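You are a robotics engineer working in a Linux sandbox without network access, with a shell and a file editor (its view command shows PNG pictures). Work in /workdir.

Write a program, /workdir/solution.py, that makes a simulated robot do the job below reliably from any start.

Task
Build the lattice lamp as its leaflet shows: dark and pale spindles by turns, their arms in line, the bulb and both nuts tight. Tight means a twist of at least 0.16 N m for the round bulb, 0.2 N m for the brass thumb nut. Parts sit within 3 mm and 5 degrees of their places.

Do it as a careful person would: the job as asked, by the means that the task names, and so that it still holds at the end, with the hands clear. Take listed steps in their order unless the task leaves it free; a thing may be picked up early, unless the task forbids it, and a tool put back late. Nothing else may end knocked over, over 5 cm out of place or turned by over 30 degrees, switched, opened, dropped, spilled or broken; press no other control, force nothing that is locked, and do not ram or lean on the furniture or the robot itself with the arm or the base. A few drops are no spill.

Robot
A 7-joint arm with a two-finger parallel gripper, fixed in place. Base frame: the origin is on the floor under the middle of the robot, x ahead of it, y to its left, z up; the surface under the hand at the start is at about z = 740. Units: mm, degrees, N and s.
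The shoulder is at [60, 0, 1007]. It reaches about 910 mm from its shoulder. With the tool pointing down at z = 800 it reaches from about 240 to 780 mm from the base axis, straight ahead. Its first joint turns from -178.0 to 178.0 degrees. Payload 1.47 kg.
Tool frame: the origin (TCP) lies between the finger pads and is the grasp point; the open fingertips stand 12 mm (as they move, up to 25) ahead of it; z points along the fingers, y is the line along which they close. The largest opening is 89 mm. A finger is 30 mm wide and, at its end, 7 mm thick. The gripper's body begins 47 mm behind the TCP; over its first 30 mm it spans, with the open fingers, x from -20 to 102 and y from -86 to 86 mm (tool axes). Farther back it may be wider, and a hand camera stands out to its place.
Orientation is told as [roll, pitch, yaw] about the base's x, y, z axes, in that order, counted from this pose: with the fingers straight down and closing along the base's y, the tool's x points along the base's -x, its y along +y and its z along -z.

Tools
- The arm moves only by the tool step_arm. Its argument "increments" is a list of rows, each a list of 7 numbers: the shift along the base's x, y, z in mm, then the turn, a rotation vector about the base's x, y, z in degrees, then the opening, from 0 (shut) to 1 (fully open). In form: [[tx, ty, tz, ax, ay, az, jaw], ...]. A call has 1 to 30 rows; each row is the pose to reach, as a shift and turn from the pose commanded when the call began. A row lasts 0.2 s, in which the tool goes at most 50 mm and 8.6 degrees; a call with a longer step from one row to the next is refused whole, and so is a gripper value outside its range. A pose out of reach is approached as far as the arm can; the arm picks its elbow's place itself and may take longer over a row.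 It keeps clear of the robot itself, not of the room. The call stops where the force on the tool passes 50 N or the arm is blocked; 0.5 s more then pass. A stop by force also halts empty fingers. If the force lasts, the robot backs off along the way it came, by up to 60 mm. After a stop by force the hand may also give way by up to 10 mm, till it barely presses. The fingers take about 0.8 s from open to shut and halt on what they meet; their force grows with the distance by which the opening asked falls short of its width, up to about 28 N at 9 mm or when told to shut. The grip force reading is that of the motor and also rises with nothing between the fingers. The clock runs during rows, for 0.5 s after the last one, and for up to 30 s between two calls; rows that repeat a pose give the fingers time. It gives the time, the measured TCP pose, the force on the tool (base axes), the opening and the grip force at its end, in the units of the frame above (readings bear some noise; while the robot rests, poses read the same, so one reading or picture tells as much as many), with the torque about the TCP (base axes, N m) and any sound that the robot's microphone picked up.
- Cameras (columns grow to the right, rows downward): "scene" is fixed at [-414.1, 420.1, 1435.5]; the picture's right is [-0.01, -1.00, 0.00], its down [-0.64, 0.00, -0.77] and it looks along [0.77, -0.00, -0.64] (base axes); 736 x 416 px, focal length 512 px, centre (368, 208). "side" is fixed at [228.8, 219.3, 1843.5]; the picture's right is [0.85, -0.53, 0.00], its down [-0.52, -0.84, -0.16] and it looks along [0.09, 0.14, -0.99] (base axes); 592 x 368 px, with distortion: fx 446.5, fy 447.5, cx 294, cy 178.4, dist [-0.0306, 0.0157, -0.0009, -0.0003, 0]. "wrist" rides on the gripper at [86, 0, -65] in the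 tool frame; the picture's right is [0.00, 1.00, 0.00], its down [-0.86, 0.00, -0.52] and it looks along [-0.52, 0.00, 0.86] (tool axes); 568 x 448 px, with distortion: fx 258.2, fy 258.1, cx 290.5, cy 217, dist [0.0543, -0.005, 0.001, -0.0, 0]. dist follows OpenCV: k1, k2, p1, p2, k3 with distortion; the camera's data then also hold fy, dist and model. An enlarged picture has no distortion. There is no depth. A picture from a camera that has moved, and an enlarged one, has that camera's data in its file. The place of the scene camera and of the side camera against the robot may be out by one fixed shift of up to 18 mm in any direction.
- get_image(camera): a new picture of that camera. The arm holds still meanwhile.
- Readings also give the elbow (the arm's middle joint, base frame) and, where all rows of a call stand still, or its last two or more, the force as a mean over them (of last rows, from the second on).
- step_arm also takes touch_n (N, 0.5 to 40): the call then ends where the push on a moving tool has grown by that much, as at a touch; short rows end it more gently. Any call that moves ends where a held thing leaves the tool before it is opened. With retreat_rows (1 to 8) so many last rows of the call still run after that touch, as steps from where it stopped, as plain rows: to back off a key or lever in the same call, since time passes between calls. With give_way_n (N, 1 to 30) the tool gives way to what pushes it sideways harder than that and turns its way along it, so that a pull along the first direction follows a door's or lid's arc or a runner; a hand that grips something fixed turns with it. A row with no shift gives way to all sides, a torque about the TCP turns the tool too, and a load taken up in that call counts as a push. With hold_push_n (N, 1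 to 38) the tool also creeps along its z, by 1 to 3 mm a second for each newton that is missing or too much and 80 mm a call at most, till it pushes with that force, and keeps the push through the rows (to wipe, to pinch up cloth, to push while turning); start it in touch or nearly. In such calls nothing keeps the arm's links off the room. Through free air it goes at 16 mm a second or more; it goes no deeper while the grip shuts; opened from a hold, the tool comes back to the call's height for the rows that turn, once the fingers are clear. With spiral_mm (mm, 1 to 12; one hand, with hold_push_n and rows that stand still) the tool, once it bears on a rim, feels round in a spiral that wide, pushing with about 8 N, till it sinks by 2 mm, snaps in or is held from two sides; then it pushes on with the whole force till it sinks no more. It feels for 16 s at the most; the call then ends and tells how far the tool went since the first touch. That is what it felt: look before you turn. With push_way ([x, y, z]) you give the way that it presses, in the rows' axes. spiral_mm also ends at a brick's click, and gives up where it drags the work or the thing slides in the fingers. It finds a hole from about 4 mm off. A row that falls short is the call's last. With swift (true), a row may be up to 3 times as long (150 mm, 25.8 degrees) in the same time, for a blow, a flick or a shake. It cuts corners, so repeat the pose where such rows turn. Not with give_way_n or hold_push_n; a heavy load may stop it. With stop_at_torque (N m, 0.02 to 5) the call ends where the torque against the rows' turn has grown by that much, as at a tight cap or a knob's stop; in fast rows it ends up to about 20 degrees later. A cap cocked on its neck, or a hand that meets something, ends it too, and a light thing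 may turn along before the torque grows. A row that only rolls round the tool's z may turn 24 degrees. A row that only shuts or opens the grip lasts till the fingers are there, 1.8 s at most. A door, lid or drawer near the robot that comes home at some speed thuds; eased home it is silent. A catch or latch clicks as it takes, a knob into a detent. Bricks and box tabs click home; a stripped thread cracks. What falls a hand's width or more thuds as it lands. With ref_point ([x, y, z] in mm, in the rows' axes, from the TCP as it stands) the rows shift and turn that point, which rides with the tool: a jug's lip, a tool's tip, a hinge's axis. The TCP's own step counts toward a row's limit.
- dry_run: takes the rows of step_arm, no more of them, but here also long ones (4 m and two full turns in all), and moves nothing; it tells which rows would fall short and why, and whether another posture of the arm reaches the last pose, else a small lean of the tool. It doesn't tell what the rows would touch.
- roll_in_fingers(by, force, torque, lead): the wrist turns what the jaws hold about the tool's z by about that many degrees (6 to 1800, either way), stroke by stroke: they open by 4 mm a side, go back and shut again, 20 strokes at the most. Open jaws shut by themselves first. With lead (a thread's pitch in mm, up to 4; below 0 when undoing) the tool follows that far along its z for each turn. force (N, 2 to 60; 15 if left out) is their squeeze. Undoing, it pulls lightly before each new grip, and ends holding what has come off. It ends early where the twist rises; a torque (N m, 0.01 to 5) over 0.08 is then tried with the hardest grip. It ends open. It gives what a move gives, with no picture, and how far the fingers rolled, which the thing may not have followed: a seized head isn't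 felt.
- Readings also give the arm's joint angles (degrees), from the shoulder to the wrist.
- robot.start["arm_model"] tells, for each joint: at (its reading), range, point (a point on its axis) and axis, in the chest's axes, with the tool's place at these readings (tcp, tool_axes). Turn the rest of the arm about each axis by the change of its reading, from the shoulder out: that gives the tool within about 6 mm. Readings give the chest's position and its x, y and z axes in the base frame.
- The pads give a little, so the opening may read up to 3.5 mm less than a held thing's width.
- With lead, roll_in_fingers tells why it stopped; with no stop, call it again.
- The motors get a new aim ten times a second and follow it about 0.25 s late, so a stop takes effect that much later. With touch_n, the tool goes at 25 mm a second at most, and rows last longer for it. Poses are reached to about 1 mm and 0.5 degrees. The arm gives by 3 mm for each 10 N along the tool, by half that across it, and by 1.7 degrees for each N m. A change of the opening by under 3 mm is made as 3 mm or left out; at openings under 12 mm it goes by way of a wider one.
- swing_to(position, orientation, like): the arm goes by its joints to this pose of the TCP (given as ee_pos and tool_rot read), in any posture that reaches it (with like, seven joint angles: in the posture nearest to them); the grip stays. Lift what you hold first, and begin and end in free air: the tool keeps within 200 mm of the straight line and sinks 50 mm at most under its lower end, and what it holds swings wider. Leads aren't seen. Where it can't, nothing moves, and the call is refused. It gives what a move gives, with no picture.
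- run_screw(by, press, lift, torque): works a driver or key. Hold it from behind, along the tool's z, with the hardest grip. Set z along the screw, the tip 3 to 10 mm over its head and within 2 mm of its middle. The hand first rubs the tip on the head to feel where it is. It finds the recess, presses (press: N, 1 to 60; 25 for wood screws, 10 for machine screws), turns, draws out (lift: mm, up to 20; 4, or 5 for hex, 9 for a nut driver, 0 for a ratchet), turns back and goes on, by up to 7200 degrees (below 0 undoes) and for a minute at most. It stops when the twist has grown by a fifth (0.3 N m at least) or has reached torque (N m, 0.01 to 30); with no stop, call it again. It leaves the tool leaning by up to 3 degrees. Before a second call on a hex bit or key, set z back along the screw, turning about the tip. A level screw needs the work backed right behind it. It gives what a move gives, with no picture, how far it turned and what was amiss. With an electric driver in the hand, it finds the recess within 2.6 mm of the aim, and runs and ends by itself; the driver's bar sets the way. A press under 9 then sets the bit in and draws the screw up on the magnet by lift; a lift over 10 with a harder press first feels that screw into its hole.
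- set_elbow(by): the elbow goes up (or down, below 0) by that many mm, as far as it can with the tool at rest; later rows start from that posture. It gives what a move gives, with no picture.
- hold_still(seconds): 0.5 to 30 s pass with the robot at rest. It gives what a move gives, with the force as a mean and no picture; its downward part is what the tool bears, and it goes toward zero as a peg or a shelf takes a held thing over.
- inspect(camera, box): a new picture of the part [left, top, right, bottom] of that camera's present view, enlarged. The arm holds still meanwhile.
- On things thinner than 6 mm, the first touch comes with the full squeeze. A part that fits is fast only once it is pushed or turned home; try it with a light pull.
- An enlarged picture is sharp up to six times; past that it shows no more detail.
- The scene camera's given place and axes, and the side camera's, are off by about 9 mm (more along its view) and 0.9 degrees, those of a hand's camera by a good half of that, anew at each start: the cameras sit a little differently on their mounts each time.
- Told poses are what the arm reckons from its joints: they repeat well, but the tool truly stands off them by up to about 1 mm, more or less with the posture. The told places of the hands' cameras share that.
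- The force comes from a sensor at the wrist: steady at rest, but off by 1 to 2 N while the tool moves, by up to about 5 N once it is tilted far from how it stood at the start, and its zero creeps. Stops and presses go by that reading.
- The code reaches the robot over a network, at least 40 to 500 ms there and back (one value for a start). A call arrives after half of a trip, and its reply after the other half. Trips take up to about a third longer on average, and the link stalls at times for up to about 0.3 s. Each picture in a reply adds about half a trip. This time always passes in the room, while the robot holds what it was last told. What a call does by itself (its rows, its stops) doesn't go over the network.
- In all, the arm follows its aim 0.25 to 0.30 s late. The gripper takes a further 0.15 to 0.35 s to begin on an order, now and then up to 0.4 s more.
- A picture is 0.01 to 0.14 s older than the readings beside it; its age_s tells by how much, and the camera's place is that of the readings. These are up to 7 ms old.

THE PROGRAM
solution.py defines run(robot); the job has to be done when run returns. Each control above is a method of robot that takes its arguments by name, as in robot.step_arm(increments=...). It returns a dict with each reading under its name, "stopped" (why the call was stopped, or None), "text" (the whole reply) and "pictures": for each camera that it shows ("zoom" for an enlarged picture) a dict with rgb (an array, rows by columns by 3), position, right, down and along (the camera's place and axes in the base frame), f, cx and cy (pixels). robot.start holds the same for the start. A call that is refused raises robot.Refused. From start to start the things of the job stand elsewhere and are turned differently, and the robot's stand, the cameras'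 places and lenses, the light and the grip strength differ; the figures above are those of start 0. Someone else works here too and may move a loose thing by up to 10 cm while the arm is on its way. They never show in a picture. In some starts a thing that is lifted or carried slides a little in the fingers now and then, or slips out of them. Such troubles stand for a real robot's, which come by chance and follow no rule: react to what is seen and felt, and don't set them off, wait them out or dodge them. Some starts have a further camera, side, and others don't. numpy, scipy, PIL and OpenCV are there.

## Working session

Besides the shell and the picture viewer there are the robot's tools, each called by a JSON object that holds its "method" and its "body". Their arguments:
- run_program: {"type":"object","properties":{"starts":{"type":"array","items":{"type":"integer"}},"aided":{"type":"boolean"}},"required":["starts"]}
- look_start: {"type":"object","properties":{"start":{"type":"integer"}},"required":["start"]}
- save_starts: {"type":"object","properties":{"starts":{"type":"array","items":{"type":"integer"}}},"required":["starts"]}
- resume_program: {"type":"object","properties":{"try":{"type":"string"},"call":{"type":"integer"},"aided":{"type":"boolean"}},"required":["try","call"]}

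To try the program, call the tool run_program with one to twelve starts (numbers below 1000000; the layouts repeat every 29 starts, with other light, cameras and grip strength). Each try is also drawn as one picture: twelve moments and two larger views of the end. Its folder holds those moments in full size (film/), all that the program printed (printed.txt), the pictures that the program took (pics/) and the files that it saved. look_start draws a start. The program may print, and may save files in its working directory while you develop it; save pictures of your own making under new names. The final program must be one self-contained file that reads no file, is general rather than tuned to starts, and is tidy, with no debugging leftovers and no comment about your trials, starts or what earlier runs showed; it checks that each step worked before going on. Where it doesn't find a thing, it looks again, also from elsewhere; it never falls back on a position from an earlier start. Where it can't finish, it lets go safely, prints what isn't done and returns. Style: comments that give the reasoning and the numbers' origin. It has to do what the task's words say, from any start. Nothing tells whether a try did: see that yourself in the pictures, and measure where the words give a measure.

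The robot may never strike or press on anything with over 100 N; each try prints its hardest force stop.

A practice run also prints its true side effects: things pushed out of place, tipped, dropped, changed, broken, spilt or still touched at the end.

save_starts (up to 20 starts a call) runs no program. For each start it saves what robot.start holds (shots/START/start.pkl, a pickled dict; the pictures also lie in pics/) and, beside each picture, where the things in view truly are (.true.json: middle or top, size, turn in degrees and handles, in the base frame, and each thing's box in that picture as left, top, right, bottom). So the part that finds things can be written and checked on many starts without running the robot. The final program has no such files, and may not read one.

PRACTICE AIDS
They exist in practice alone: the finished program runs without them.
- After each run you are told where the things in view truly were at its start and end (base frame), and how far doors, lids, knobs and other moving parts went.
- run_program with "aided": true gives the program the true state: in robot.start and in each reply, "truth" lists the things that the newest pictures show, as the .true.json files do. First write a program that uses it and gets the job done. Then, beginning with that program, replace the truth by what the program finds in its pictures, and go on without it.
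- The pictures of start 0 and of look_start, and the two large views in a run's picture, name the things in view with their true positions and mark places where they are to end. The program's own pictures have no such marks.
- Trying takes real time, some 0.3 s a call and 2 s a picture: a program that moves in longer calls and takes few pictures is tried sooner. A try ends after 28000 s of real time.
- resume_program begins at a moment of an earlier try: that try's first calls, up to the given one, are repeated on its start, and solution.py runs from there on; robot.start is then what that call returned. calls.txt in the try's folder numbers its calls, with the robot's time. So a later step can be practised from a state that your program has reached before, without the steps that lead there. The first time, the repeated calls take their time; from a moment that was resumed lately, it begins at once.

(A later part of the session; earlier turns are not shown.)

```bash
cd /workdir && cat src/10_shapes.py src/20_models.py
```

```text
import collections
import contextlib
import functools
import itertools

import numpy as np
import cv2
from scipy import ndimage
from scipy.spatial import ConvexHull
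from scipy.spatial.transform import Rotation

# ---------------------------------------------------------------------------
# Geometry.  Lengths are mm, angles degrees, forces N.  A pose is a 4x4 matrix.
# ---------------------------------------------------------------------------
UP = np.array([0., 0., 1.])


def unit(v):
    v = np.asarray(v, float)
    return v / np.maximum(np.linalg.norm(v, axis=-1, keepdims=True), 1e-9)


def wrap(angle):
    return (angle + 180.) % 360. - 180.


def bearing(v):
    return np.degrees(np.arctan2(v[1], v[0]))


def angle_between(a, b):
    return np.degrees(np.arccos(np.clip(np.dot(unit(a), unit(b)), -1., 1.)))


def shift(x=0., y=0., z=0.):
    T = np.eye(4)
    T[:3, 3] = x, y, z
    return T


def turn(axis, angle):
    """Pose turned about the 'x', 'y' or 'z' axis."""
    i, j = {'x': (1, 2), 'y': (2, 0), 'z': (0, 1)}[axis]
    T = np.eye(4)
    T[i, i] = T[j, j] = np.cos(np.radians(angle))
    T[j, i] = np.sin(np.radians(angle))
    T[i, j] = -T[j, i]
    return T


def twist(v):
    """Pose from a shift and a rotation vector in radians."""
    T = shift(*v[:3])
    T[:3, :3] = cv2.Rodrigues(np.array(v[3:], float))[0]
    return T


def untwist(T):
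    return np.r_[T[:3, 3], Rotation.from_matrix(T[:3, :3]).as_rotvec()]


def inverse(T):
    out = np.eye(4)
    out[:3, :3] = T[:3, :3].T
    out[:3, 3] = -T[:3, :3].T @ T[:3, 3]
    return out


def apply(T, points):
    return np.asarray(points, float) @ T[:3, :3].T + T[:3, 3]


def spaced(lo, hi, step):
    """Middles of equal pieces of lo..hi, none longer than step."""
    n = max(1, int(np.ceil((hi - lo) / step)))
    return lo + (np.arange(n) + .5) * (hi - lo) / n


def circle(radius, z, step):
    a = spaced(0., 2 * np.pi, min(step / radius, .6))
    c, s = np.cos(a), np.sin(a)
    return np.c_[radius * c, radius * s, np.full_like(a, z)], np.c_[-s, c, 0 * a]


def thinned(P, step):
    """One of the points from each cube of this size."""
    return P[np.unique(np.round(P / step), axis=0, return_index=True)[1]]


class Box:
    """A block; the spans are given in the frame 'at'."""

    def __init__(self, x, y, z, at=np.eye(4), colour=None):
        spans = np.array([x, y, z], float)
        self.half = (spans[:, 1] - spans[:, 0]) / 2
        self.at = at @ shift(*spans.mean(axis=1))
        self.colour = colour

    def distance(self, P):
        q = np.abs(P) - self.half
        return np.linalg.norm(np.maximum(q, 0.), axis=-1) + np.minimum(q.max(axis=-1), 0.)

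    def edges(self, eye, step):
        """Points and directions of the edges that border a face turned to the eye."""
        points, ways = [np.zeros((0, 3))], [np.zeros((0, 3))]
        for k in range(3):
            i, j = (k + 1) % 3, (k + 2) % 3
            along = spaced(-self.half[k], self.half[k], step)
            for si, sj in ((1, 1), (1, -1), (-1, 1), (-1, -1)):
                if si * eye[i] > self.half[i] or sj * eye[j] > self.half[j]:
                    P = np.zeros((len(along), 3))
                    P[:, k], P[:, i], P[:, j] = along, si * self.half[i], sj * self.half[j]
                    points.append(P)
                    ways.append(np.tile(np.eye(3)[k], (len(P), 1)))
        return np.vstack(points), np.vstack(ways)

    def skin(self, step):
        ticks = [np.linspace(-h, h, int(np.ceil(2 * h / step)) + 1) for h in self.half]
        P = np.stack(np.meshgrid(*ticks), -1).reshape(-1, 3)
        return P[self.distance(P) > -1e-6]


class Lathe:
    """A turned shape about z; the profile lists (radius, z) with z rising."""

    def __init__(self, profile, at=np.eye(4), colour=None):
        r, z = np.array(profile, float).T
        middle = (z[0] + z[-1]) / 2
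        self.r, self.z = np.r_[0., r, 0.], np.r_[z[0], z, z[-1]] - middle
        self.half = np.array([r.max(), r.max(), self.z[-1]])
        self.at = at @ shift(z=middle)
        self.colour = colour
        self.normal = unit(np.c_[np.diff(self.z), -np.diff(self.r)])

    def distance(self, P):
        radial = np.hypot(P[..., 0], P[..., 1]) - np.interp(P[..., 2], self.z[1:-1], self.r[1:-1])
        return np.maximum(radial, np.abs(P[..., 2]) - self.half[2])

    def edges(self, eye, step):
        """Creases, and the outline where the surface turns away from the eye."""
        points, ways = [np.zeros((0, 3))], [np.zeros((0, 3))]
        for i in range(1, len(self.r) - 1):
            P, way = circle(self.r[i], self.z[i], step)
            outward = (P[:, :2] * (eye[:2] - P[:, :2])).sum(axis=1) / self.r[i]
            before, after = (n[0] * outward + n[1] * (eye[2] - self.z[i]) > 0 for n in self.normal[i - 1:i + 1])
            crease = self.normal[i - 1] @ self.normal[i] < .75      # bends by over 41 degrees
            keep = (before | after) if crease else (before != after)
            points.append(P[keep])
            ways.append(way[keep])
            nr, nz = self.normal[i]
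            cos = (self.r[i] + nz / max(nr, 1e-6) * (self.z[i] - eye[2])) / max(np.hypot(*eye[:2]), 1e-6)
            if nr > 1e-6 and abs(cos) < 1:
                for a in np.arctan2(eye[1], eye[0]) + np.arccos(cos) * np.array([1, -1]):
                    A, B = (np.array([self.r[k] * np.cos(a), self.r[k] * np.sin(a), self.z[k]]) for k in (i, i + 1))
                    part = spaced(0., 1., step / np.linalg.norm(B - A))
                    points.append(A + part[:, None] * (B - A))
                    ways.append(np.tile(unit(B - A), (len(part), 1)))
        return np.vstack(points), np.vstack(ways)

    def skin(self, step):
        rings = []
        for i in range(len(self.r) - 1):
            length = np.hypot(self.r[i + 1] - self.r[i], self.z[i + 1] - self.z[i])
            for t in np.linspace(0, 1, int(np.ceil(length / step)) + 1)[1:]:
                radius = max(.1, self.r[i] + t * (self.r[i + 1] - self.r[i]))
                rings.append(circle(radius, self.z[i] + t * (self.z[i + 1] - self.z[i]), step)[0])
        return np.vstack(rings)


class Rim:
    """The mouth of a hole that opens toward z: an edge to see, no solid."""

    def __init__(self, radius, at):
        self.radius, self.at = radius, at

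    def edges(self, eye, step):
        P, way = circle(self.radius, 0., step / 2)
        return (P, way) if eye[2] > .2 * np.linalg.norm(eye) else (P[:0], way[:0])


class Lines:
    """Straight edges that are always in sight, each given by its two ends."""

    def __init__(self, ends):
        self.ends = np.array(ends, float)
        self.centre, self.radius = self.ends.mean(axis=(0, 1)), 50.

    def edges(self, eye, step):
        parts = [spaced(0., 1., step / np.linalg.norm(b - a))[:, None] for a, b in self.ends]
        return (np.vstack([a + t * (b - a) for (a, b), t in zip(self.ends, parts)]),
                np.vstack([0 * t + unit(b - a) for (a, b), t in zip(self.ends, parts)]))


class Shape:
    """Solids and rims in one frame."""

    def __init__(self, *pieces):
        self.pieces = pieces
        self.solids = [p for p in pieces if not isinstance(p, Rim)]
        self.skin = np.vstack([apply(s.at, s.skin(5.)) for s in self.solids])
        self.centre = (self.skin.min(axis=0) + self.skin.max(axis=0)) / 2
        self.radius = np.linalg.norm(self.skin - self.centre, axis=1).max()

    def distance(self, P):
        return np.min([s.distance(apply(inverse(s.at), P)) for s in self.solids], axis=0)

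    def hides(self, eye, P):
        """Which of the points are hidden from the eye, both given in the shape's frame."""
        hidden = np.zeros(len(P), bool)
        for solid in self.solids:
            back = inverse(solid.at)
            start = apply(back, P)
            ray = unit(apply(back, eye) - start)
            ray[np.abs(ray) < 1e-9] = 1e-9
            ends = np.stack([(-solid.half - start) / ray, (solid.half - start) / ray])
            near = np.maximum(ends.min(axis=0).max(axis=1), 0.)
            far = np.minimum(ends.max(axis=0).min(axis=1), np.linalg.norm(eye - P, axis=1))
            hit = np.flatnonzero(~hidden & (far > near + .3))
            if len(hit):
                t = near[hit, None] + (far - near)[hit, None] * spaced(0., 1., 1 / 3 if isinstance(solid, Box) else 1 / 24)
                depth = solid.distance(start[hit, None] + t[..., None] * ray[hit, None])
                hidden[hit] = depth.min(axis=1) < -.25
        return hidden

    def edges(self, eye, step):
        found = [(p.at, p.edges(apply(inverse(p.at), eye), step)) for p in self.pieces]
        P = np.vstack([apply(at, e[0]) for at, e in found])
        way = np.vstack([e[1] @ at[:3, :3].T for at, e in found])
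        seen = ~self.hides(eye, P)
        return P[seen], way[seen]


# ---------------------------------------------------------------------------
# The kit and the hand, as measured in enlarged pictures.  A thing's origin is the middle of
# its foot, with z up as it stands and x along its length.
# ---------------------------------------------------------------------------
TABLE = 740.
ROW, PITCH, ROD_X, ROD_TOP = -42.5, 36., 103., 210.     # the lattice, in the plinth's frame
BAR_TOP, POST_LENGTH, TENON = 42., 62., 9.
SLOT_Y, SLOT_FLOOR, SLOT_TOP, STAND_FLOOR = -14.5, 24., 40.6, 12.
SOCKET_Y, SOCKET_TOP, HOLDER_FLOOR, BULB_WAIST = 40., 72.5, 5.4, 56.6
RACK_HOLES, PEGS = (-96, -48, 0, 48, 96), (-87, -29, 29, 87)


def mirrored(half, middle):
    return [(r, middle - z) for r, z in half[::-1]] + [(r, middle + z) for r, z in half]


def block(length, width, low, high, colour, x=0., y=0.):
    return Box((x - length / 2, x + length / 2), (y - width / 2, y + width / 2), (low, high), colour=colour)


def spindle(colour):
    half = [(6.65, 7.6), (4.8, 11.2), (7.6, 16.35), (8.1, 19.25), (6.25, 22.6), (4.1, 26.3), (8.4, 27.8), (8.4, 31),
            (4.95, 31), (4.95, 38.2), (3.75, 40)]
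    arm = [(3.75, 8.75), (3.3, 11.1), (4.9, 13.7), (4.9, 15), (2.9, 17.4)]
    return Shape(Lathe(mirrored(half, 40), colour=colour), block(17.5, 17.5, 32.4, 47.6, colour),
                 *[Lathe(arm, shift(z=40) @ turn('y', side), colour) for side in (90, -90)])


def rail(height, *more):
    return Shape(block(240, 28, 0, height, 'dark'), *[Rim(5.4, shift(x, 0, height)) for x in (ROD_X, -ROD_X)], *more)


SHAPES = {
    'plinth': Shape(
        block(269, 144.4, 0, 22, 'dark'), block(240, 28, 22, BAR_TOP, 'dark', y=ROW),
        *[block(196.4, 3.7, 22, SLOT_TOP, 'dark', y=SLOT_Y + side) for side in (5.1, -5.1)],
        *[Rim(5.5, shift(k * PITCH, ROW, BAR_TOP)) for k in range(-2, 3)],
        *[Lathe([(3.8, BAR_TOP), (3.8, ROD_TOP - 2), (2.7, ROD_TOP)], shift(x, ROW), 'brass') for x in (ROD_X, -ROD_X)],
        Lathe([(19.9, 22), (19.9, 24), (12.9, 30), (12.9, SOCKET_TOP)], shift(0, SOCKET_Y), 'brass'),
        Rim(8.6, shift(0, SOCKET_Y, SOCKET_TOP))),
    'dark spindle': spindle('dark'),
    'pale spindle': spindle('pale'),
    'post': Shape(
        Lathe(mirrored([(11.95, 1), (11.25, 3.1), (9.5, 5.05), (10.55, 8.5), (11.6, 13), (10.3, 17.45), (9, 20.95),
                        (11.9, 24), (11.9, 31)], 31), colour='dark'),
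        Rim(5.5, shift(z=62)), Rim(5.5, turn('x', 180))),
    'nut': Shape(Lathe([(11.6, 0), (13, 1.5), (13, 13.6), (3, 24.7)], colour='brass')),
    'middle rail': rail(20, *[Rim(6, shift(k * PITCH, 0, 20)) for k in range(-2, 3)]),
    'top rail': rail(16, *[block(length, 10.3, low, high, 'pale', x=24 * k) for k in range(-2, 3)
                           for length, low, high in ((22, 16, 22.6), (14, 22.6, 29), (5, 29, 35))]),
    'bulb': Shape(Lathe([(2.8, 0), (5.3, 2), (6.1, 4), (6.8, 4), (6.8, 19), (8.25, 19), (13.6, 33), (21.1, 45.2),
                         (22.8, BULB_WAIST), (18.9, 68.4), (8.3, 76.8)], colour='white')),
    'panel': Shape(block(179.6, 3, 0, 149.5, 'amber')),
    'stand': Shape(block(200, 60, 0, STAND_FLOOR, 'beech'), *[block(200, 7, STAND_FLOOR, 34, 'beech', y=y) for y in (7, -7)]),
    'holder': Shape(block(70, 60, 0, 21, 'beech'), Rim(7.4, shift(z=21))),
    'rack': Shape(block(250, 60, 0, 20, 'beech'), *[Rim(5.5, shift(x, 0, 20)) for x in RACK_HOLES]),
    'pegs': Shape(block(230, 59, 0, 12, 'beech'), *[Lathe([(3, 12), (3, 30)], shift(x), 'beech') for x in PEGS]),
    'leaflet': Shape(Box((-210, 210), (0, 3), (0, 297), turn('x', -28), 'white')),
}
PARTS = {'top rail': 1, 'middle rail': 1, 'panel': 1, 'bulb': 1, 'nut': 2, 'post': 4, 'dark spindle': 5, 'pale spindle': 5}
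KIT = {'leaflet': 1, 'rack': 2, 'pegs': 1, 'holder': 1, **PARTS}


def fingertip(opening):
    """How far the tips stand ahead of the TCP: they swing on 55 mm links."""
    return np.sqrt(55. ** 2 - (opening / 2 - 9.) ** 2) - 30.


def finger_boxes(opening, grown=0.):
    """Blade, its backing, its hinge and the slanting outer link of both fingers."""
    face, tip = opening / 2, fingertip(opening)
    sizes = [(16, 0, 7, 0, 41), (9, 7, 14, 9, 41), (15, 4, 19, 39, 72), (9, 19, 28, 46, 75),
             (9, 28, 39, 53, 85), (9, 39, 44, 57 + opening / 9, 90), (9, 44, 56 - opening / 8, 58 + opening / 4, 90)]
    return [Box((-x - grown, x + grown), sorted((side * (face + inner - grown / 2), side * (face + outer + grown))),
                (tip - back - grown, tip - front + grown))
            for x, inner, outer, front, back in sizes for side in (1, -1)]


def finger_outline(opening):
    """The straight stretches of the fingers' outline, as (x, out from the pad, back from the tip)."""
    ends = [((17.15, 6.65, 3), (17.15, 6.65, 11)), ((15.3, 2.5, .85), (15.3, 6.5, .85)),
            ((-13.95, 0, 5), (-13.95, 0, 35)), ((-11, 0, 1), (11, 0, 1)), ((7.5, 10.5, 10.35), (7.5, 13, 10.35))]
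    return Lines([[(x, side * (opening / 2 + y), fingertip(opening) - z) for x, y, z in pair]
                  for pair in ends for side in (1, -1)])


HAND_BODY = [
    Box((-25, 31), (-52, 52), (-84, -47)), Box((-32, 35), (-51, 51), (-120, -84)),
    Box((-38, 38), (-54, 50), (-185, -120)), Box((-58, -30), (-18, 18), (-121, -81)),
    Box((-14, 14), (-15, 15), (-33, -5), shift(86, 0, -65) @ turn('y', -31)),       # the camera
    Box((-75, -10), (-7, 7), (-30, -14), shift(86, 0, -65) @ turn('y', -31)),       # its stalk
]


@functools.lru_cache(None)
def finger_screen(opening):
    """What of the hand may hide things from its camera."""
    return Shape(*finger_boxes(opening, 1.2), HAND_BODY[0])
```

```bash
cd /workdir && cat dev/h.py dev/x6.py dev/x15.py dev/t29.py dev/off.py dg.sh dev/ty2.py
```

```text
# ---- development harness ----
import pickle, time, builtins, os, traceback
from PIL import Image
np.set_printoptions(suppress=True,precision=2,linewidth=170)
_log=open('log.txt','w')
def log(*a): builtins.print(*a,file=_log,flush=True)
def print(*a): log('PRINT',*a); builtins.print(*a)
def show(T): return np.r_[T[:3,3].round(1), Rotation.from_matrix(T[:3,:3]).as_euler('xyz',degrees=True).round(1)].tolist()
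def diff(A,B):
    "B against A: shift of the origin and turn, base axes"
    return np.r_[(B[:3,3]-A[:3,3]).round(1),np.degrees(untwist(B@inverse(A))[3:]).round(1)].tolist()
class Proxy:
    def __init__(s,robot,n=0): s.r=robot; s.n=n; s.start=robot.start; s.Refused=robot.Refused; s.truth=None
    def __getattr__(s,name):
        def call(**k):
            r=getattr(s.r,name)(**k); s.n+=1
            if r.get('truth'): s.truth=r['truth']
            if name not in ('get_image','inspect','hold_still'):
                o={a:b for a,b in k.items() if a!='increments'}
                inc=k.get('increments'); d=f"{len(inc)}x{np.round(inc[-1],1).tolist()}" if inc else ''
                if name=='dry_run': log(f'  #{s.n} dry',r['text'][:200]); return r
                st=(r['stopped'] or '').replace('the force on the tool changed by as much as was asked','TOUCH')
                log(f"  #{s.n} {name if name!='step_arm' else ''}{d}{o or ''} -> {r['ee_pos']} F{r['wrist_force']} T{r['ft_torque']} w{r['gripper_width']} {'j'+str(np.round(r['joint angles']).astype(int).tolist()) if len(k.get('increments',()))>8 else ''} {st[:170]}".replace(', ',',').replace('.0,',',').replace('.0]',']'))
                t=r['text']
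                if name in('roll_in_fingers',) or 'sound' in t or 'spiral_mm' in k: log('    TEXT',' | '.join(l for l in t.split('\n') if not l.startswith(('ee_pos','tool_rot','wrist_f','ft_t','gripper_w','grip_f','joint a','elbow','chest','time','joints allow','mean f'))))
            return r
        return call
def overlay(view,things,others=()):
    im=(255*(view.rgb/255.)**.7).astype('uint8')
    for t in things:
        X,n=view.outline(t.shape,t.pose,[o for o in others if o is not t])
        for u in view.project(X)[0]: cv2.circle(im,(int(round(u[0])),int(round(u[1]))),0,(0,255,255),-1)
    return im
def state(w):
    return dict(n=w.robot.n,things=[(t.kind,t.pose.copy(),t.place) for t in w.table.things],outline=w.table.outline,error=w.arm.camera.error,mount=w.arm.camera.mount,tone=w.arm.camera.table_tone,jaw=w.arm.jaw,aim=w.arm.aim,
        held=w.table.things.index(w.held) if w.held else None,in_hand=w.in_hand,grip=grips(w.held.kind).index(w.grip) if w.held else None,extra={k:v for k,v in vars(w).items() if isinstance(v,(int,float,str,np.ndarray,set))})
def checkpoint(w,name=''):
    os.makedirs('ck',exist_ok=True); d=state(w); d['start']=w.start0; pickle.dump(d,open(f'ck/{w.robot.n}.pkl','wb')); log('CHECKPOINT',w.robot.n,name,'t',w.arm.reply['time'])
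_W=[]
def _view(s,picture,_old=Arm.view):
    v=_old(s,picture)
    if _W:
        w=_W[0]; w.track(); os.makedirs('v',exist_ok=True); v.n=w.robot.n
        pic=dict(picture); pic['rgb']=cv2.imencode('.png',np.ascontiguousarray(picture['rgb'][...,:3]))[1]
        pickle.dump(dict(state(w),pic=pic,tool=s.pose,opening=s.opening,truth=w.robot.truth),open(f'v/{v.n}.pkl','wb'))
    return v
Arm.view=_view
_M=[]
def _match(thing,views,others,_old=match):
    r=_old(thing,views,others)
    if _W and views and hasattr(views[-1],'n') and not _W[0].__dict__.get('quiet'):
        v=views[-1]; v.drawn=getattr(v,'drawn',{}); v.drawn[thing.kind,tuple((thing.centre/30).round())]=Thing(thing.kind,thing.pose.copy(),thing.shape); _M.append((v,thing.kind,r,thing.pose.copy()))
    return r
match=_match
def flush():
    for v in {id(m[0]):m[0] for m in _M}.values(): Image.fromarray(overlay(v,v.drawn.values())).save(f'v/{v.n}.jpg',quality=92)
    out=list(_M); _M.clear(); return out
def true_error(w,kind,pose):
    c=apply(pose,SHAPES[kind].centre); T=[q for q in (w.robot.truth or []) if q.get('name','').replace('bored ','')==kind and 'centre' in q]
    if not T: return ''
    q=min(T,key=lambda q:np.linalg.norm(q['centre']-c)); lean=angle_between(pose[:3,2],UP)
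    return f"TRUE {(q['centre']-c).round(1).tolist()} tilt {min(q.get('tilt',0),180-q.get('tilt',0))} vs {min(lean,180-lean):.1f}"+(f" yaw {(q['yaw']-bearing(pose[:3,0])+90)%180-90:.1f}" if kind!='post' else '')
def sc(m): return f'{m[2][0]:.2f}/{m[2][1]}'
def wrapm(cls,name,after,before=None):
    if not hasattr(cls,name): return
    old=getattr(cls,name)
    def new(s,*a,**k):
        b=before(s,*a,**k) if before else None; r=None
        try: r=old(s,*a,**k); return r
        finally:
            try: after(s,r,b,*a,**k)
            except Exception: log(traceback.format_exc()[-300:])
    setattr(cls,name,new)
def _look(w,r,b,t,*a):
    m=flush(); log('look',m[-1][0].n,t.kind,sc(m[-1]),diff(b,t.pose),true_error(w,t.kind,t.pose))
wrapm(Worker,'look',_look,lambda w,t,*a:t.pose.copy())
def _take(w,r,b,p,*a):
    m=flush(); log('take',m and m[-1][0].n,m and sc(m[-1]),m and diff(b,m[-1][3]),m and true_error(w,p.thing.kind,m[-1][3]),'w',w.arm.opening)
wrapm(Worker,'take',_take,lambda w,p,*a:p.thing.pose.copy())
def _lih(w,r,b,v,*a):
    m=flush(); t=w.held; log('in hand',v.n,' '.join(sc(x) for x in m),diff(m[0][3],m[-1][3]),'ACCEPTED' if np.abs(b-w.in_hand).max()>1e-6 else '',true_error(w,t.kind,m[0][3]))
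wrapm(Worker,'look_in_hand',_lih,lambda w,*a:w.in_hand.copy())
def _lap(w,r,b,v):
    t=w.held; match(t,[v],w.table.others(t)); m=flush(); log('along panel',v.n,sc(m[-1]),'change in panel axes',show(inverse(b)@w.in_hand))
wrapm(Worker,'look_along_panel',_lap,lambda w,*a:w.in_hand.copy())
def _refit(tb,r,b,base,*a):
    flush(); log('refit',base.kind,f'{r[0]:.2f}/{r[1]}',diff(b,base.pose))
wrapm(Table,'refit',_refit,lambda tb,base,*a:base.pose.copy())
wrapm(Worker,'lower',lambda w,r,b,goal,*a:log('lowered',((w.arm.pose@w.in_hand)[:3,3]-goal[:3,3]).round(1).tolist(),'calls',w.robot.n-b),lambda w,*a:w.robot.n)
def _verify(w,r,b,t,*a):
    m=flush(); T=twin(t.kind,m[-1][3],b); log('judge',m[-1][0].n,t.name,r,sc(m[-1]),diff(b@shift(*SHAPES[t.kind].centre),T@shift(*SHAPES[t.kind].centre)),true_error(w,t.kind,m[-1][3]))
wrapm(Builder,'sight',lambda w,r,b,p,v:p.kind=='panel' and log('sight panel',r and show(inverse(w.goal(p)[1])@r.pose)))
def _fit(thing,views,others,st,slacks=(3., 2., 1.2, .7, .4, .3),_old=fit):
    _old(thing,views,others,st,slacks)
    if _W and getattr(_W[0],'lining',None) is not None and 'spindle' in thing.kind: thing.te=true_error(_W[0],thing.kind,thing.pose).split(' ')[-1]; _W[0].lining.append(thing); match(thing,views,others)
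fit=_fit
def _lined(w,r,b):
    flush(); P=w.table.plinth.pose
    for k in range(0,len(w.lining),10): log('arms',' '.join(f"{wrap(2*(bearing(t.pose[:3,0])-bearing(P[:3,0])))/2:.1f}({t.te})" for t in w.lining[k:k+10]))
    w.lining=None
wrapm(Builder,'line_up_arms',_lined,lambda w:setattr(w,'lining',[]))
wrapm(Builder,'push_flat',lambda w,r,b,t,y:log('PUSHED FLAT',t.place,round(y,1)))
wrapm(Builder,'start_thread',lambda w,r,b:log('STARTED THREAD'))
wrapm(Builder,'judge',_verify,lambda w,t,*a:w.goal(t)[1].copy())
def _confirm(w,r,b,t,V):
    if len(V)>2: m=flush(); log('confirm',t.kind,sc(m[-1]),show(t.pose))
wrapm(Worker,'confirm',_confirm)
def _plan(w,p,b,place,things,*a):
    if p: log(f'plan {place.name} cost {p.cost:.1f} tilt {p.grip.tilt} final {p.final} take',show(p.source@p.grip.tool),'put',show(p.goal@p.grip.tool),f'{time.process_time()-b:.1f}s')
wrapm(Builder,'plan',_plan,lambda *a:time.process_time())
def _quiet(tb,*a):
    _W[0].quiet=True; return list(tb.things),time.process_time()
def _rec(tb,r,b,*a):
    w=_W[0]; w.quiet=False; log(f'recognise {time.process_time()-b[1]:.0f}s missing',{k:tb.missing(k) for k in KIT if tb.missing(k)},'gone',[t.kind for t in b[0] if t not in tb.things])
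    for t in tb.things:
        if t not in b[0]: log('  +' if len(b[0])<3 else '+',t.kind,f'{getattr(t,"sc",0):.2f}/{getattr(t,"ed",0):.2f}',show(t.pose),true_error(w,t.kind,t.pose))
    log('  rejected',[(t.kind,round(float(t.sc),2),t.centre.round().tolist()) for t in sorted((t for t in tb.rejected if not any(overlap(t,o) for o in tb.things)),key=lambda t:-t.sc)[:3]])
wrapm(Table,'recognise',_rec,_quiet)
def _trials(s,*a,_old=Table.trials):
    for q,e,t in _old(s,*a): t.sc=q; t.ed=e; yield q,e,t
Table.trials=_trials
wrapm(Builder,'install',lambda w,r,b,p:None,lambda w,p:checkpoint(w,'BUILD '+p.name))
wrapm(Builder,'recover',lambda w,r,b,*a:None,lambda w,p,*a:(checkpoint(w,'RECOVER '+p.name),side(w,w.arm.pose[:3,3]-[0,0,40],110),log('TRUTH',[(q['name'][-7:],q['centre'],q['tilt']) for q in w.robot.truth or [] if np.linalg.norm(np.array(q['centre'])-w.arm.pose[:3,3])<250])))
def begin(robot,ck=None):
    if ck is None:
        w=Builder(Proxy(robot)); w.start0={k:v for k,v in robot.start.items()}
    else:
        d=pickle.load(open(f'/workdir/runs/{ck[0]}/ck/{ck[1]}.pkl','rb')); p=Proxy(robot,d['n']); p.start=d['start']; w=Builder(p); w.start0=d['start']
        vars(w).update(d['extra']); w.arm.note(robot.start); w.arm.jaw=d['jaw']; w.arm.aim=d.get('aim',w.arm.pose); w.arm.camera.error=d['error']; w.arm.camera.table_tone=d['tone']; w.table.outline=d['outline']
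        for k,T,b in d['things']: t=Thing(k,T); t.place=b; w.table.things.append(t)
        w.table.plinth=w.table.things[0]; w.held=None if d['held'] is None else w.table.things[d['held']]; w.in_hand=d['in_hand']
        if w.held: w.grip=grips(w.held.kind)[d['grip']]
    _W.append(w); return w
def side(w,p,h=70,cam='scene',name=None):
    sc=w.start0['pictures'][cam]; c=np.array(p)-sc['position']; d=c@sc['along']; u=sc['cx']+sc['f']*(c@sc['right'])/d; v=sc['cy']+sc['f']*(c@sc['down'])/d; r=sc['f']*h/d; H,W=sc['rgb'].shape[:2]
    pic=w.robot.inspect(camera=cam,box=[max(0,u-r*1.3),max(0,v-r),min(W,u+r*1.3),min(H,v+r)])['pictures']['zoom']
    os.makedirs('v',exist_ok=True); Image.fromarray((255*(pic['rgb'][...,:3]/255.)**.7).astype('uint8')).save(f'v/{w.robot.n}s.jpg',quality=92)
CK=None
ONLY=None
PATIENCE=3
def run(robot):
    w=begin(robot,CK)
    try:
        if not CK: w.survey()
        w.read_leaflet()
        if ONLY: w.places=[p for p in w.places if any(k in p.name for k in ONLY)]
        w.build(); checkpoint(w,'end'); w.empty_hand()
    except Exception as e:
        log('FAIL',repr(e),[f'{f.name}:{f.lineno}' for f in traceback.extract_tb(e.__traceback__) if f.name!='new']); checkpoint(w,'fail')
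        side(w,w.arm.pose[:3,3],70)
    print('undone',[p.name for p in w.undone()])
    side(w,w.table.plinth.centre,140)
# full run with injected trouble: wrong beliefs about three things, and spindles built in turned
CK=None
ONLY=None
PATIENCE=4
def run(robot):
    w=begin(robot,CK)
    rng=np.random.default_rng(int(abs(w.start0['ee_pos'][0])*10))
    try:
        if not CK:
            w.survey(); tb=w.table; done=set()
            for k in rng.permutation(len(tb.things)):
                t=tb.things[k]
                if t.kind not in PARTS or t.kind in done or len(done)>2: continue
                if any(np.linalg.norm((o.centre-t.centre)[:2])<o.shape.radius and o.kind in('rack','pegs','holder') for o in tb.things): continue
                group=[t]+(tb.all('stand') if t.kind=='panel' else []); rel=Relief(tb.others(*group))
                for _ in range(40):
                    a=rng.uniform(0,6.28); S=shift(*rng.uniform(40,100)*np.array([np.cos(a),np.sin(a)]))
                    if all(rel.room([shift(z=9)@S@g.pose],g.shape.skin)[0]>=8 for g in group) and tb.on_top(apply(S,t.centre)[None])[0]>40 and np.linalg.norm((apply(S,t.centre)-w.arm.shoulder)[:2])<760:
                        for g in group: g.pose=S@g.pose
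                        done.add(t.kind); log('PRINT belief moved',t.kind,S[:2,3].round(),t.centre.round()); break
        w.read_leaflet()
        old=w.line_up_arms; todo=[True]
        def spoil(spindle,aside,depth):
            arm=w.arm; arm.set_opening(0.)
            options=[(side[:3,1],side@hand_pose((aside,8.75,40.),90.*np.sign(tilt),tilt)@shift(16.*np.sign(tilt),0,2.-fingertip(0.))) for side in (spindle.pose,spindle.pose@turn('z',180.)) for tilt in (30.,40.,50.,-40.,-50.)]
            outward,tool=options[w.planner.easiest([shift(*16.*way)@pose for way,pose in options],2.)]
            w.travel(shift(*16.*outward)@tool); w.press(shift(*-depth*outward)@tool,.7,5.); arm.glide(shift(*16.*outward)@tool,3.); log('PRINT spoiled',spindle.place,aside,depth)
        def line():
            if todo:
                todo.clear(); checkpoint(w,'LINE'); S=[t for t in w.table.things if 'spindle' in t.kind and t.place[-1] in '234']
                for k,depth in zip(rng.permutation(len(S)),(2.,7.)): spoil(S[k],rng.choice([-13.,13.]),depth)
            old()
        w.line_up_arms=line
        w.build(); checkpoint(w,'end'); w.empty_hand()
    except Exception as e:
        log('FAIL',repr(e),[f'{f.name}:{f.lineno}' for f in traceback.extract_tb(e.__traceback__) if f.name!='new']); checkpoint(w,'fail')
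        side(w,w.arm.pose[:3,3],70)
    print('undone',[p.name for p in w.undone()],[t.place for t in w.askew])
    side(w,w.table.plinth.centre,140)
# which pushes on the spindles have room
exec(open('/workdir/dev/off.py').read())
def test(b,tag):
    rel=Relief(b.table.things); out=[]
    for sp in sorted((t for t in b.table.things if 'spindle' in t.kind),key=lambda t:t.place):
        tilts=(20.,25.,30.,40.,50.,60.,70.,-30.,-40.,-50.,-60.,-70.)
        row=''
        for side in (sp.pose, sp.pose @ turn('z', 180.)):
            T=np.array([shift(*16.*side[:3,1])@side@hand_pose((0,8.75,40.),90.*np.sign(t),t)@shift(16.*np.sign(t),0,2.-fingertip(0.)) for t in tilts])
            c=b.planner.costs(rel,T,2.,0.); s=b.arm.strain(T)
            row+=''.join('s' if not np.isfinite(y) else 'x' if not np.isfinite(x) else str(min(9,int(x))) for x,y in zip(c,s))+' '
        out.append(row)
    print(tag,'|'.join(out[k] for k in (0,2,4,5,7,9)))
for r,n in (('034_start13',825),('034_start15',816),('034_start17',747),('031_start9',667),('031_start11',745)): test(ckworld(r,n),r[-2:])
for s in STARTS:
    b=world(s); prebuild(b); test(b,f'{s:2}')
exec(open('/workdir/dev/dv.py').read())
class FA(Arm):
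    def __init__(s,cam): s.shoulder=np.array([60,0,1007.]); s.joints=np.zeros(7); s.pose=hand_pose((400,100,1080),90); s.camera=cam; s.opening=40.
def world(s):
    cam=Camera(); th,ol,cam.error,cam.table_tone=pickle.load(open(f'/workdir/dev/world{s}.pkl','rb'))
    tb=Table(cam); tb.things=[Thing(*x) for x in th]; tb.plinth=tb.things[0]; tb.outline=ol
    b=Builder.__new__(Builder); b.arm=FA(cam); b.table=tb; b.planner=Planner(b.arm,tb); b.held=None; b.read_leaflet(); return b
def prebuild(b,upto='panel'):
    for p in b.places:
        if p.name==upto: return p
        L=b.table.loose(p.kind)
        if not L: L=[Thing(p.kind,np.eye(4))]; b.table.things+=L
        L[0].pose=b.goal(p)[1]; L[0].place=p.name
def ckworld(run,n):
    d=pickle.load(open(glob.glob(f'/workdir/runs/*{run}')[-1]+f'/ck/{n}.pkl','rb')); cam=Camera(); cam.error=d['error']; cam.mount=d['mount']
    tb=Table(cam); tb.outline=d['outline']
    for k,T,p in d['things']: t=Thing(k,T); t.place=p; tb.things.append(t)
    tb.plinth=tb.things[0]
    b=Builder.__new__(Builder); b.arm=FA(cam); b.table=tb; b.planner=Planner(b.arm,tb); b.held=None; b.read_leaflet(); return b
# digest of a run's log
grep -v '^  #\|^  +' /workdir/runs/$1/log.txt | cut -c1-${2:-170}
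# turns of spindles on the lamp: from the last picture that showed it unturned to the first that showed it turned
import sys,glob,pickle,re,numpy as np
for run in sys.argv[1:]:
    last={}; cks=[(int(m[1]),m[2]) for m in re.finditer(r'CHECKPOINT (\d+) (.*?) t ',open(run+'/log.txt').read())]
    ph=lambda n:([c for k,c in cks if k<n] or [''])[-1].replace('BUILD ','')
    for n in sorted(int(re.findall(r'\d+',f.split('/')[-1])[0]) for f in glob.glob(f'{run}/v/*.pkl')):
        d=pickle.load(open(f'{run}/v/{n}.pkl','rb')); T=d['truth'] or []
        if not d['things']: continue
        P=d['things'][0][1]; py=np.degrees(np.arctan2(P[1,0],P[0,0]))
        for q in T:
            if 'spindle' in q['name']:
                c=(np.array(q['centre'])-P[:3,3])@P[:3,:3]
                if abs(c[1]+42.5)<4 and abs(c[0])<80 and min(abs(c[2]-73),abs(c[2]-155))<4:
                    key=(int(c[2]>100),int(round(c[0]/36))); y=round((q['yaw']-py+90)%180-90)
                    if key in last and abs(last[key][0]-y)>2: print(run[5:],key,last[key][0],'->',y,last[key][1],ph(last[key][1]),'..',n,ph(n))
                    if key not in last or abs(last[key][0]-y)>2: last[key]=(y,n)
                    else: last[key]=(last[key][0],n)
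```

```bash
cd /workdir && cat src/40_search.py
```

```text
# ---------------------------------------------------------------------------
# Finding things: colours that agree across many pictures give guesses, edges decide.
# ---------------------------------------------------------------------------
class Mosaic:
    """The pictures' colours, projected onto level planes and averaged."""
    CELL = 3.

    def __init__(self, views, middle, reach):
        self.views = [(view, view.unhidden()) for view in views]
        self.corner = np.asarray(middle[:2]) - reach
        self.count = int(2 * reach / self.CELL)
        self.layers = {}

    def places(self, rows, columns):
        return self.corner + self.CELL * np.stack([columns, rows], -1)

    def cells_in(self, corners):
        cells = ((np.asarray(corners)[:, :2] - self.corner) / self.CELL).astype(np.int32)
        return cv2.fillConvexPoly(np.zeros((self.count,) * 2, np.uint8), cv2.convexHull(cells), 1) > 0

    def layer(self, colour, height):
        """The chance of the colour in each cell at this height over the table."""
        height = 6 * round(height / 6)
        if (colour, height) not in self.layers:
            total = np.zeros((self.count, self.count, 2), np.float32)
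            for view, mask in self.views:
                back = inverse(view.pose)
                plane = np.c_[self.CELL * back[:3, :2], apply(back, [*self.corner, TABLE + height])]
                lens = np.array([[view.f, 0, view.middle[0]], [0, view.f, view.middle[1]], [0, 0, 1]])
                # Slanting rays count less, and those near the horizon not at all.
                ys, xs = np.ogrid[:mask.shape[0], :mask.shape[1]]
                x, y = np.float32((xs - view.middle[0]) / view.f), np.float32((ys - view.middle[1]) / view.f)
                down = -view.pose[2, :3].astype(np.float32)
                weight = mask * np.maximum((down[0] * x + down[1] * y + down[2]) / np.sqrt(1 + x * x + y * y) - .35, 0)
                total += cv2.warpPerspective(np.dstack([view.colour(colour) * weight, weight]), lens @ plane,
                                             total.shape[:2], flags=cv2.INTER_LINEAR | cv2.WARP_INVERSE_MAP)
            self.layers[colour, height] = np.pad(total[..., 0] / (total[..., 1] + .05), 90)
        return self.layers[colour, height]

    def mean(self, colour, P):
        """For each cell, the colour's mean over points given from that cell of the table."""
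        total = np.zeros((self.count, self.count), np.float32)
        for x, y, z in P:
            row, column = 90 + round(y / self.CELL), 90 + round(x / self.CELL)
            total += self.layer(colour, z)[row:row + self.count, column:column + self.count]
        return total / len(P)

    def guesses(self, kind, attitudes, allowed):
        """The likeliest poses: the thing's colours are there, and its main colour is not beside it."""
        main = SHAPES[kind].solids[0].colour
        best, which = np.zeros(allowed.shape, np.float32), np.zeros(allowed.shape, int)
        for k, attitude in enumerate(attitudes):
            inside, beside = probes(SHAPES[kind], attitude)
            score = sum((1. if colour == main else .4) * self.mean(colour, P) for colour, P in inside.items())
            score -= .8 * self.mean(main, beside)
            which[score > best] = k
            best = np.maximum(best, score)
        best *= allowed
        apart = 2 * int(SHAPES[kind].radius / 12) + 5
        peaks = np.argwhere((best == ndimage.maximum_filter(best, apart)) & (best > min(.3, .6 * best.max())))
        peaks = sorted(map(tuple, peaks), key=lambda cell: -best[cell])
        return [(shift(*self.places(*cell), TABLE) @ attitudes[which[cell]], best[cell]) for cell in peaks]


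def probes(shape, pose):
    """Points well inside each material of a shape, and points level with the main one's beside it."""
    step = np.clip(shape.radius / 6, 6., 30.)
    inside = {}
    for solid in shape.solids:
        core = np.maximum(solid.half - 3., 0.) * ([0, 0, 1] if isinstance(solid, Lathe) else 1)
        P = np.stack(np.meshgrid(*[spaced(-h, h, step) for h in core]), -1).reshape(-1, 3)
        if isinstance(solid, Box) and solid.half[2] < 12:
            P[:, 2] = solid.half[2]
        inside.setdefault(solid.colour, []).append(apply(pose @ solid.at, P))
    main = shape.solids[0]
    start, ways = inside[main.colour][0], circle(1., 0., 1.)[0]
    walk = start[:, None, None] + ways[:, None] * np.arange(4., 36., 3.)[:, None]
    sides = ConvexHull(apply(pose @ main.at, main.skin(step))[:, :2]).equations
    out = (walk[..., :2] @ sides[:, :2].T + sides[:, 2]).max(axis=-1) > 4.5
    beside = np.take_along_axis(walk, out.argmax(axis=2)[..., None, None], 2)[out.any(axis=2)][:, 0]
    return {colour: thinned(np.vstack(P), step) for colour, P in inside.items()}, thinned(beside, 1.5 * step)


def resting(kind):
    """Ways in which a thing may rest; each is a list of poses about its centre's place on the table."""
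    def lying(lean, height, turns=360):
        return [shift(z=height) @ turn('z', yaw) @ turn('y', lean) @ shift(*-SHAPES[kind].centre) @ roll
                for yaw in range(0, turns, 15)]

    roll = turn('z', 90) if 'spindle' in kind else np.eye(4)        # a lying spindle has its arms level
    if 'spindle' in kind:
        return [[shift(z=5)], lying(90, 9, 180) + lying(72, 20) + lying(90, 29, 180)]
    if kind == 'post':
        return [[shift(z=5)], lying(90, 12, 180) + lying(74, 20) + lying(60, 26) + lying(90, 31, 180)]
    if kind == 'bulb':
        return [[shift(z=HOLDER_FLOOR)], lying(70, 18)]
    if kind == 'nut':
        return [[np.eye(4)]]
    return [[turn('z', yaw) @ shift(*-SHAPES[kind].centre[:2])
             for yaw in range(0, 360 if kind in ('plinth', 'leaflet') else 180, 4)]]


def laid_flat(thing):
    """For a thing that lies about flat on the table, the pose in which it lies quite flat."""
    lean, height, leeway = (70.4, 17.9, 12.) if thing.kind == 'bulb' else (90., thing.shape.solids[0].half[0], 6.)
    rise = TABLE + height - thing.centre[2]
    if abs(thing.lean - lean) < leeway and abs(rise) < leeway * 2 / 3:
        return moved(thing, np.r_[0, 0, rise, unit(np.cross(UP, thing.pose[:3, 2])) * np.radians(lean - thing.lean)])
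    return None


def nearest_views(views, thing, count=7):
    """The pictures that show most of the thing, and from nearest."""
    marks = apply(thing.pose, thing.shape.skin[::max(1, len(thing.shape.skin) // 20)])
    worth = [view.clear(marks, ()).mean() * view.f / np.linalg.norm(view.pose[:3, 3] - thing.centre) for view in views]
    return [views[k] for k in np.argsort(worth)[::-1][:count] if worth[k] > 0]


def overlap(a, b):
    """Whether two things reach into each other, further than a tenon into its hole."""
    if np.linalg.norm(a.centre - b.centre) > a.shape.radius + b.shape.radius:
        return False
    return any((q.shape.distance(apply(inverse(q.pose) @ p.pose, p.shape.skin)) < 0).mean() > .2
               for p, q in ((a, b), (b, a)))


LEVEL = doubt([8, 8, .3, .1, .1, 6])        # for a thing that rests on something level
FREE = doubt([6, 6, 4, 12, 12, 12])
THERE = .39     # from several sides, a thing shows over half of its edges and an empty place under 0.3


class Table:
    """What is known of the things on the table."""

    def __init__(self, camera):
        self.camera = camera
        self.things = []
        self.plinth = None
        self.outline = None
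        self.rejected = []      # what the last search took for a missing thing, but could not bear out
        self.refuted = []       # what a close look showed not to be there

    def all(self, kind):
        return [thing for thing in self.things if thing.kind == kind]

    def loose(self, kind):
        return [thing for thing in self.all(kind) if not thing.place]

    def missing(self, kind):
        return KIT[kind] - len(self.all(kind))

    def others(self, *these):
        return [thing for thing in self.things if thing not in these]

    def landmarks(self, *but):
        """The things whose edges are plain and whose poses are well known."""
        return [thing for thing in self.others(*but) if thing.kind not in ('panel', 'stand', 'holder', 'leaflet')]

    def over_plinth(self, point, margin=0.):
        return (np.abs(apply(inverse(self.plinth.pose), point)[:2]) < self.plinth.shape.solids[0].half[:2] + margin).all()

    def hints(self, kinds):
        """A few spots, well apart, where a missing thing of these kinds may be."""
        spots = []
        for thing in self.rejected:
            if thing.kind in kinds and self.missing(thing.kind) and not any(overlap(thing, other) for other in self.things):
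                spots += [thing.centre] * all(np.linalg.norm(thing.centre - spot) > 80. for spot in spots)
        return spots[:3]

    def find_plinth(self, views, middle):
        """The plinth is the largest dark thing; seen from several sides it also shows how the camera sits."""
        self.camera.balance(views)
        mosaic = Mosaic(views, middle, 700.)
        tried = []
        for pose, _ in mosaic.guesses('plinth', resting('plinth')[0], np.ones((mosaic.count,) * 2))[:3]:
            for flip in (0, 180):
                self.camera.error, plinth = np.eye(4), Thing('plinth', pose @ turn('z', flip))
                near = nearest_views(views, plinth, 14)
                self.camera.calibrate([(plinth, near, (), doubt([20, 20, .5, .05, .05, 6]))],
                                      np.repeat([14, 10, 7, 5, 3, 2, 1], 3))
                tried.append((match(plinth, near, ())[0], self.camera.error, plinth))
            if max(trial[0] for trial in tried) > .6:
                break
        score, self.camera.error, plinth = max(tried, key=lambda trial: trial[0], default=(0, np.eye(4), None))
        self.plinth = plinth if score > .45 else None
        return score

    def calibrate(self, views, finger_views):
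        """The fingers fix where the camera sits, things far apart on the table fix where it points."""
        sightings = [(thing, nearest_views(views, thing, 14), self.others(thing), doubt([20, 20, .5, .05, .05, 6]))
                     for thing in self.things if thing.kind in ('plinth', 'middle rail', 'top rail', 'rack')]
        self.camera.calibrate(sightings + finger_sightings(finger_views), (2, 2, 1.5, 1.5, 1, 1, .7, .5, .4, .3))

    def on_top(self, points):
        """How far inside the table's edge the points are."""
        return np.array([cv2.pointPolygonTest(self.outline, (float(x), float(y)), True) for x, y in points[:, :2]])

    def seat(self, thing):
        """Put an upright thing down on what is under it, or into the hole there."""
        height = 0.
        for base in self.things:
            x, y, _ = apply(inverse(base.pose), thing.pose[:3, 3])
            half = base.shape.solids[0].half
            if base.kind in ('rack', 'pegs', 'holder', 'plinth') and abs(x) < half[0] and abs(y) < half[1]:
                height = 2 * half[2]
                if base.kind == 'rack' and 'spindle' in thing.kind:
                    height -= TENON
        height = {'panel': STAND_FLOOR, 'bulb': HOLDER_FLOOR}.get(thing.kind, height)      # these stand in a groove or hole only
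        thing.pose = shift(*thing.pose[:2, 3], TABLE + height) @ turn('z', bearing(thing.pose[:3, 0]))

    def settle(self, thing, views, reach, leans=()):
        """Fit a thing whose place is known to within the reach; tells how well its edges then agree."""
        others, views = self.others(thing), nearest_views(views, thing)
        upright = thing.lean < 20
        turns = (0,) if upright else (-10, 0, 10)
        if upright and 'spindle' in thing.kind:
            turns = range(0, 180, 15)
        elif thing.shape.radius > 100 and reach > 10:
            turns = range(-12, 13, 3)
        if upright:
            self.seat(thing)
        poses = [moved(thing, np.radians([0, 0, 0, 0, 0, yaw])) for yaw in turns]
        poses += [shift(*thing.centre[:2], TABLE) @ pose for pose in leans
                  if abs(unit(pose[:2, 2]) @ unit(thing.pose[:2, 2])) > .95]
        best_of(thing, poses, grid(reach, max(1.5, reach / 7)), views, others, max(1.2, reach / 7))
        if upright:
            self.seat(thing)
        slacks = (6, 4) * (reach > 10) + (3, 2, 1.5, 1, .7, .5)
        fit(thing, views, others, LEVEL if upright and thing.kind != 'panel' else FREE, slacks)
        if laid_flat(thing) is not None:
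            thing.pose = laid_flat(thing)
            fit(thing, views, others, LEVEL, (1.5, 1., .7, .5))
        return match(thing, views, others)[0]

    def find_arms(self, spindle, views):
        """Turn a standing spindle so that most of its edges are borne out: its arms then add to them."""
        others = self.others(spindle)
        trials = [Thing(spindle.kind, spindle.pose @ turn('z', yaw)) for yaw in range(0, 180, 10)]
        spindle.pose = max(trials, key=lambda trial: evidence(trial, views, others)).pose
        fit(spindle, views, others, LEVEL, (1., .7, .5, .4, .3))

    def find_lean(self, panel, views):
        """A groove lets the panel lean by 3.5 degrees either way, and a fit may take one face's edges for the other's."""
        others, foot = self.others(panel), shift(*panel.pose[:3, 3]) @ turn('z', bearing(panel.pose[:3, 0]))
        trials = [Thing('panel', foot @ turn('x', lean)) for lean in (-3.5, -1.7, 0., 1.7, 3.5)]
        for trial in trials:
            fit(trial, views, others, FREE, (2., 1.5, 1., .7, .4, .3))
        panel.pose = max(trials, key=lambda trial: match(trial, views, others)[0]).pose

    def find_edge(self, mosaic):
        """The table is the rectangle round the larger patches of its colour."""
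        top = ndimage.binary_opening(mosaic.layer('table', 0)[90:-90, 90:-90] > .7, iterations=4)
        labels = ndimage.label(top)[0]
        areas = np.bincount(labels[top])
        cells = np.argwhere(np.isin(labels, np.flatnonzero(areas > .1 * areas.max())))
        self.outline = cv2.boxPoints(cv2.minAreaRect(mosaic.places(*cells.T).astype(np.float32)))

    def credible(self, thing, edges, score, close):
        """Real things score over 0.05 from afar and show half of their edges from close by."""
        if not self.missing(thing.kind) or any(overlap(thing, other) for other in self.things):
            return False
        doubted = any(other.kind == thing.kind and overlap(thing, other) for other in self.refuted)
        return score > .05 and (edges > .5 if close else not doubted)

    def recognise(self, views, middle, reach):
        """Look within the reach of a point for whatever of the kit is not known."""
        mosaic = Mosaic(views, middle, reach)
        if self.outline is None:
            self.find_edge(mosaic)
        self.rejected = []
        for kinds in (('leaflet', 'top rail', 'middle rail', 'rack', 'pegs'), ('panel', 'holder'),
                      ('bulb', 'nut', 'post', 'dark spindle', 'pale spindle')):
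            trials = [trial for kind in kinds if self.missing(kind) for trial in self.trials(kind, mosaic, views)]
            for score, edges, thing in sorted(trials, key=lambda trial: -trial[0]):
                if self.credible(thing, edges, score, reach < 300.):
                    if 'spindle' in thing.kind and thing.lean < 20:
                        self.find_arms(thing, nearest_views(views, thing))
                    self.things.append(thing)
                else:
                    self.rejected.append(thing)
        # What the panel and the bulb stand in is largely hidden by them.
        for kind, base, turns in (('panel', 'stand', [0]), ('bulb', 'holder', range(0, 180, 6))):
            for thing in self.all(kind):
                known = [other for other in self.all(base) if np.linalg.norm((other.pose - thing.pose)[:2, 3]) < 15.]
                if thing.lean < 20 and not known and not self.over_plinth(thing.centre):
                    under = Thing(base, shift(*thing.pose[:2, 3], TABLE) @ turn('z', bearing(thing.pose[:3, 0])))
                    best_of(under, [under.pose @ turn('z', yaw) for yaw in turns], np.zeros((1, 3)),
                            nearest_views(views, under), self.things, 2.)
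                    self.things = self.others(*self.all(base)) + [under]

    def trials(self, kind, mosaic, views):
        """Things of this kind where its colours are, each with a score from its colours and edges."""
        allowed = ndimage.binary_dilation(mosaic.cells_in(self.outline), iterations=3)
        allowed &= np.linalg.norm(mosaic.places(*np.indices(allowed.shape)), axis=-1) < 1020.      # the arm's reach
        for leaflet in self.all('leaflet'):     # its drawings would pass for parts, its corners for the bulb
            rim = 35 * (kind == 'bulb')
            allowed &= ~mosaic.cells_in(apply(leaflet.pose, [[x, y, 0] for x in (-210 - rim, 210 + rim) for y in (-rim, 400)]))
        for attitudes in resting(kind):
            guesses = ((Thing(kind, pose), colour) for pose, colour in mosaic.guesses(kind, attitudes, allowed))
            free = (guess for guess in guesses if not any(overlap(guess[0], other) for other in self.things))
            for thing, colour in itertools.islice(free, 2 * KIT[kind] + 2):
                reach = {'leaflet': 36., 'panel': 28.}.get(kind, 6.)
                edges = self.settle(thing, views, reach, attitudes if thing.lean > 20 else ())
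                yield edges * edges * colour, edges, thing

    def review(self, views, middle, reach):
        """Forget the loose things that are gone from their places, and look for all that is missing."""
        gone = []
        for thing in self.others(self.plinth):
            if not thing.place and thing.kind in KIT and np.linalg.norm((thing.centre - middle)[:2]) < reach:
                share, count = match(thing, nearest_views(views, thing), self.others(thing))
                gone += [thing] * bool(count > 60 and share < THERE)
        self.things = self.others(*gone)
        self.recognise(views, middle, reach + 100.)
        for thing in gone:      # what is only in the way is safer kept than forgotten
            self.things += [thing] * (thing.kind not in PARTS and self.missing(thing.kind) > 0)

    def follow_plinth(self, views):
        """Fit the plinth anew, and look for it in its surroundings if it has been moved."""
        plinth, near = self.plinth, nearest_views(views, self.plinth, 10)
        if self.refit(plinth, near, LEVEL, (4, 3, 2, 1, .7, .5))[0] > .45:
            return
        mosaic = Mosaic(views, plinth.centre, 300.)
        for pose, _ in mosaic.guesses('plinth', resting('plinth')[0], np.ones((mosaic.count,) * 2))[:2]:
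            found = Thing('plinth', pose @ turn('z', 180. * (pose[:3, 0] @ plinth.pose[:3, 0] < 0)))
            fit(found, near, (), doubt([20, 20, .3, .1, .1, 6]), np.repeat([14, 10, 7, 5, 3, 2, 1], 2))
            if match(found, near, ())[0] > match(plinth, near, ())[0] + .1:
                self.move(plinth, found.pose)

    def move(self, base, pose):
        """What is built on the plinth goes with it."""
        change = pose @ inverse(base.pose)
        for thing in self.things:
            if thing is base or base is self.plinth and thing.place:
                thing.pose = change @ thing.pose

    def refit(self, base, views, stiffness, slacks=(2., 1.2, .7, .4, .3)):
        """Fit the plinth or a thing that carries others; tells how well its edges then agree."""
        seen, others = Thing(base.kind, base.pose), self.others(base)
        fit(seen, views, others, stiffness, slacks)
        self.move(base, seen.pose)
        return match(base, views, others)
```

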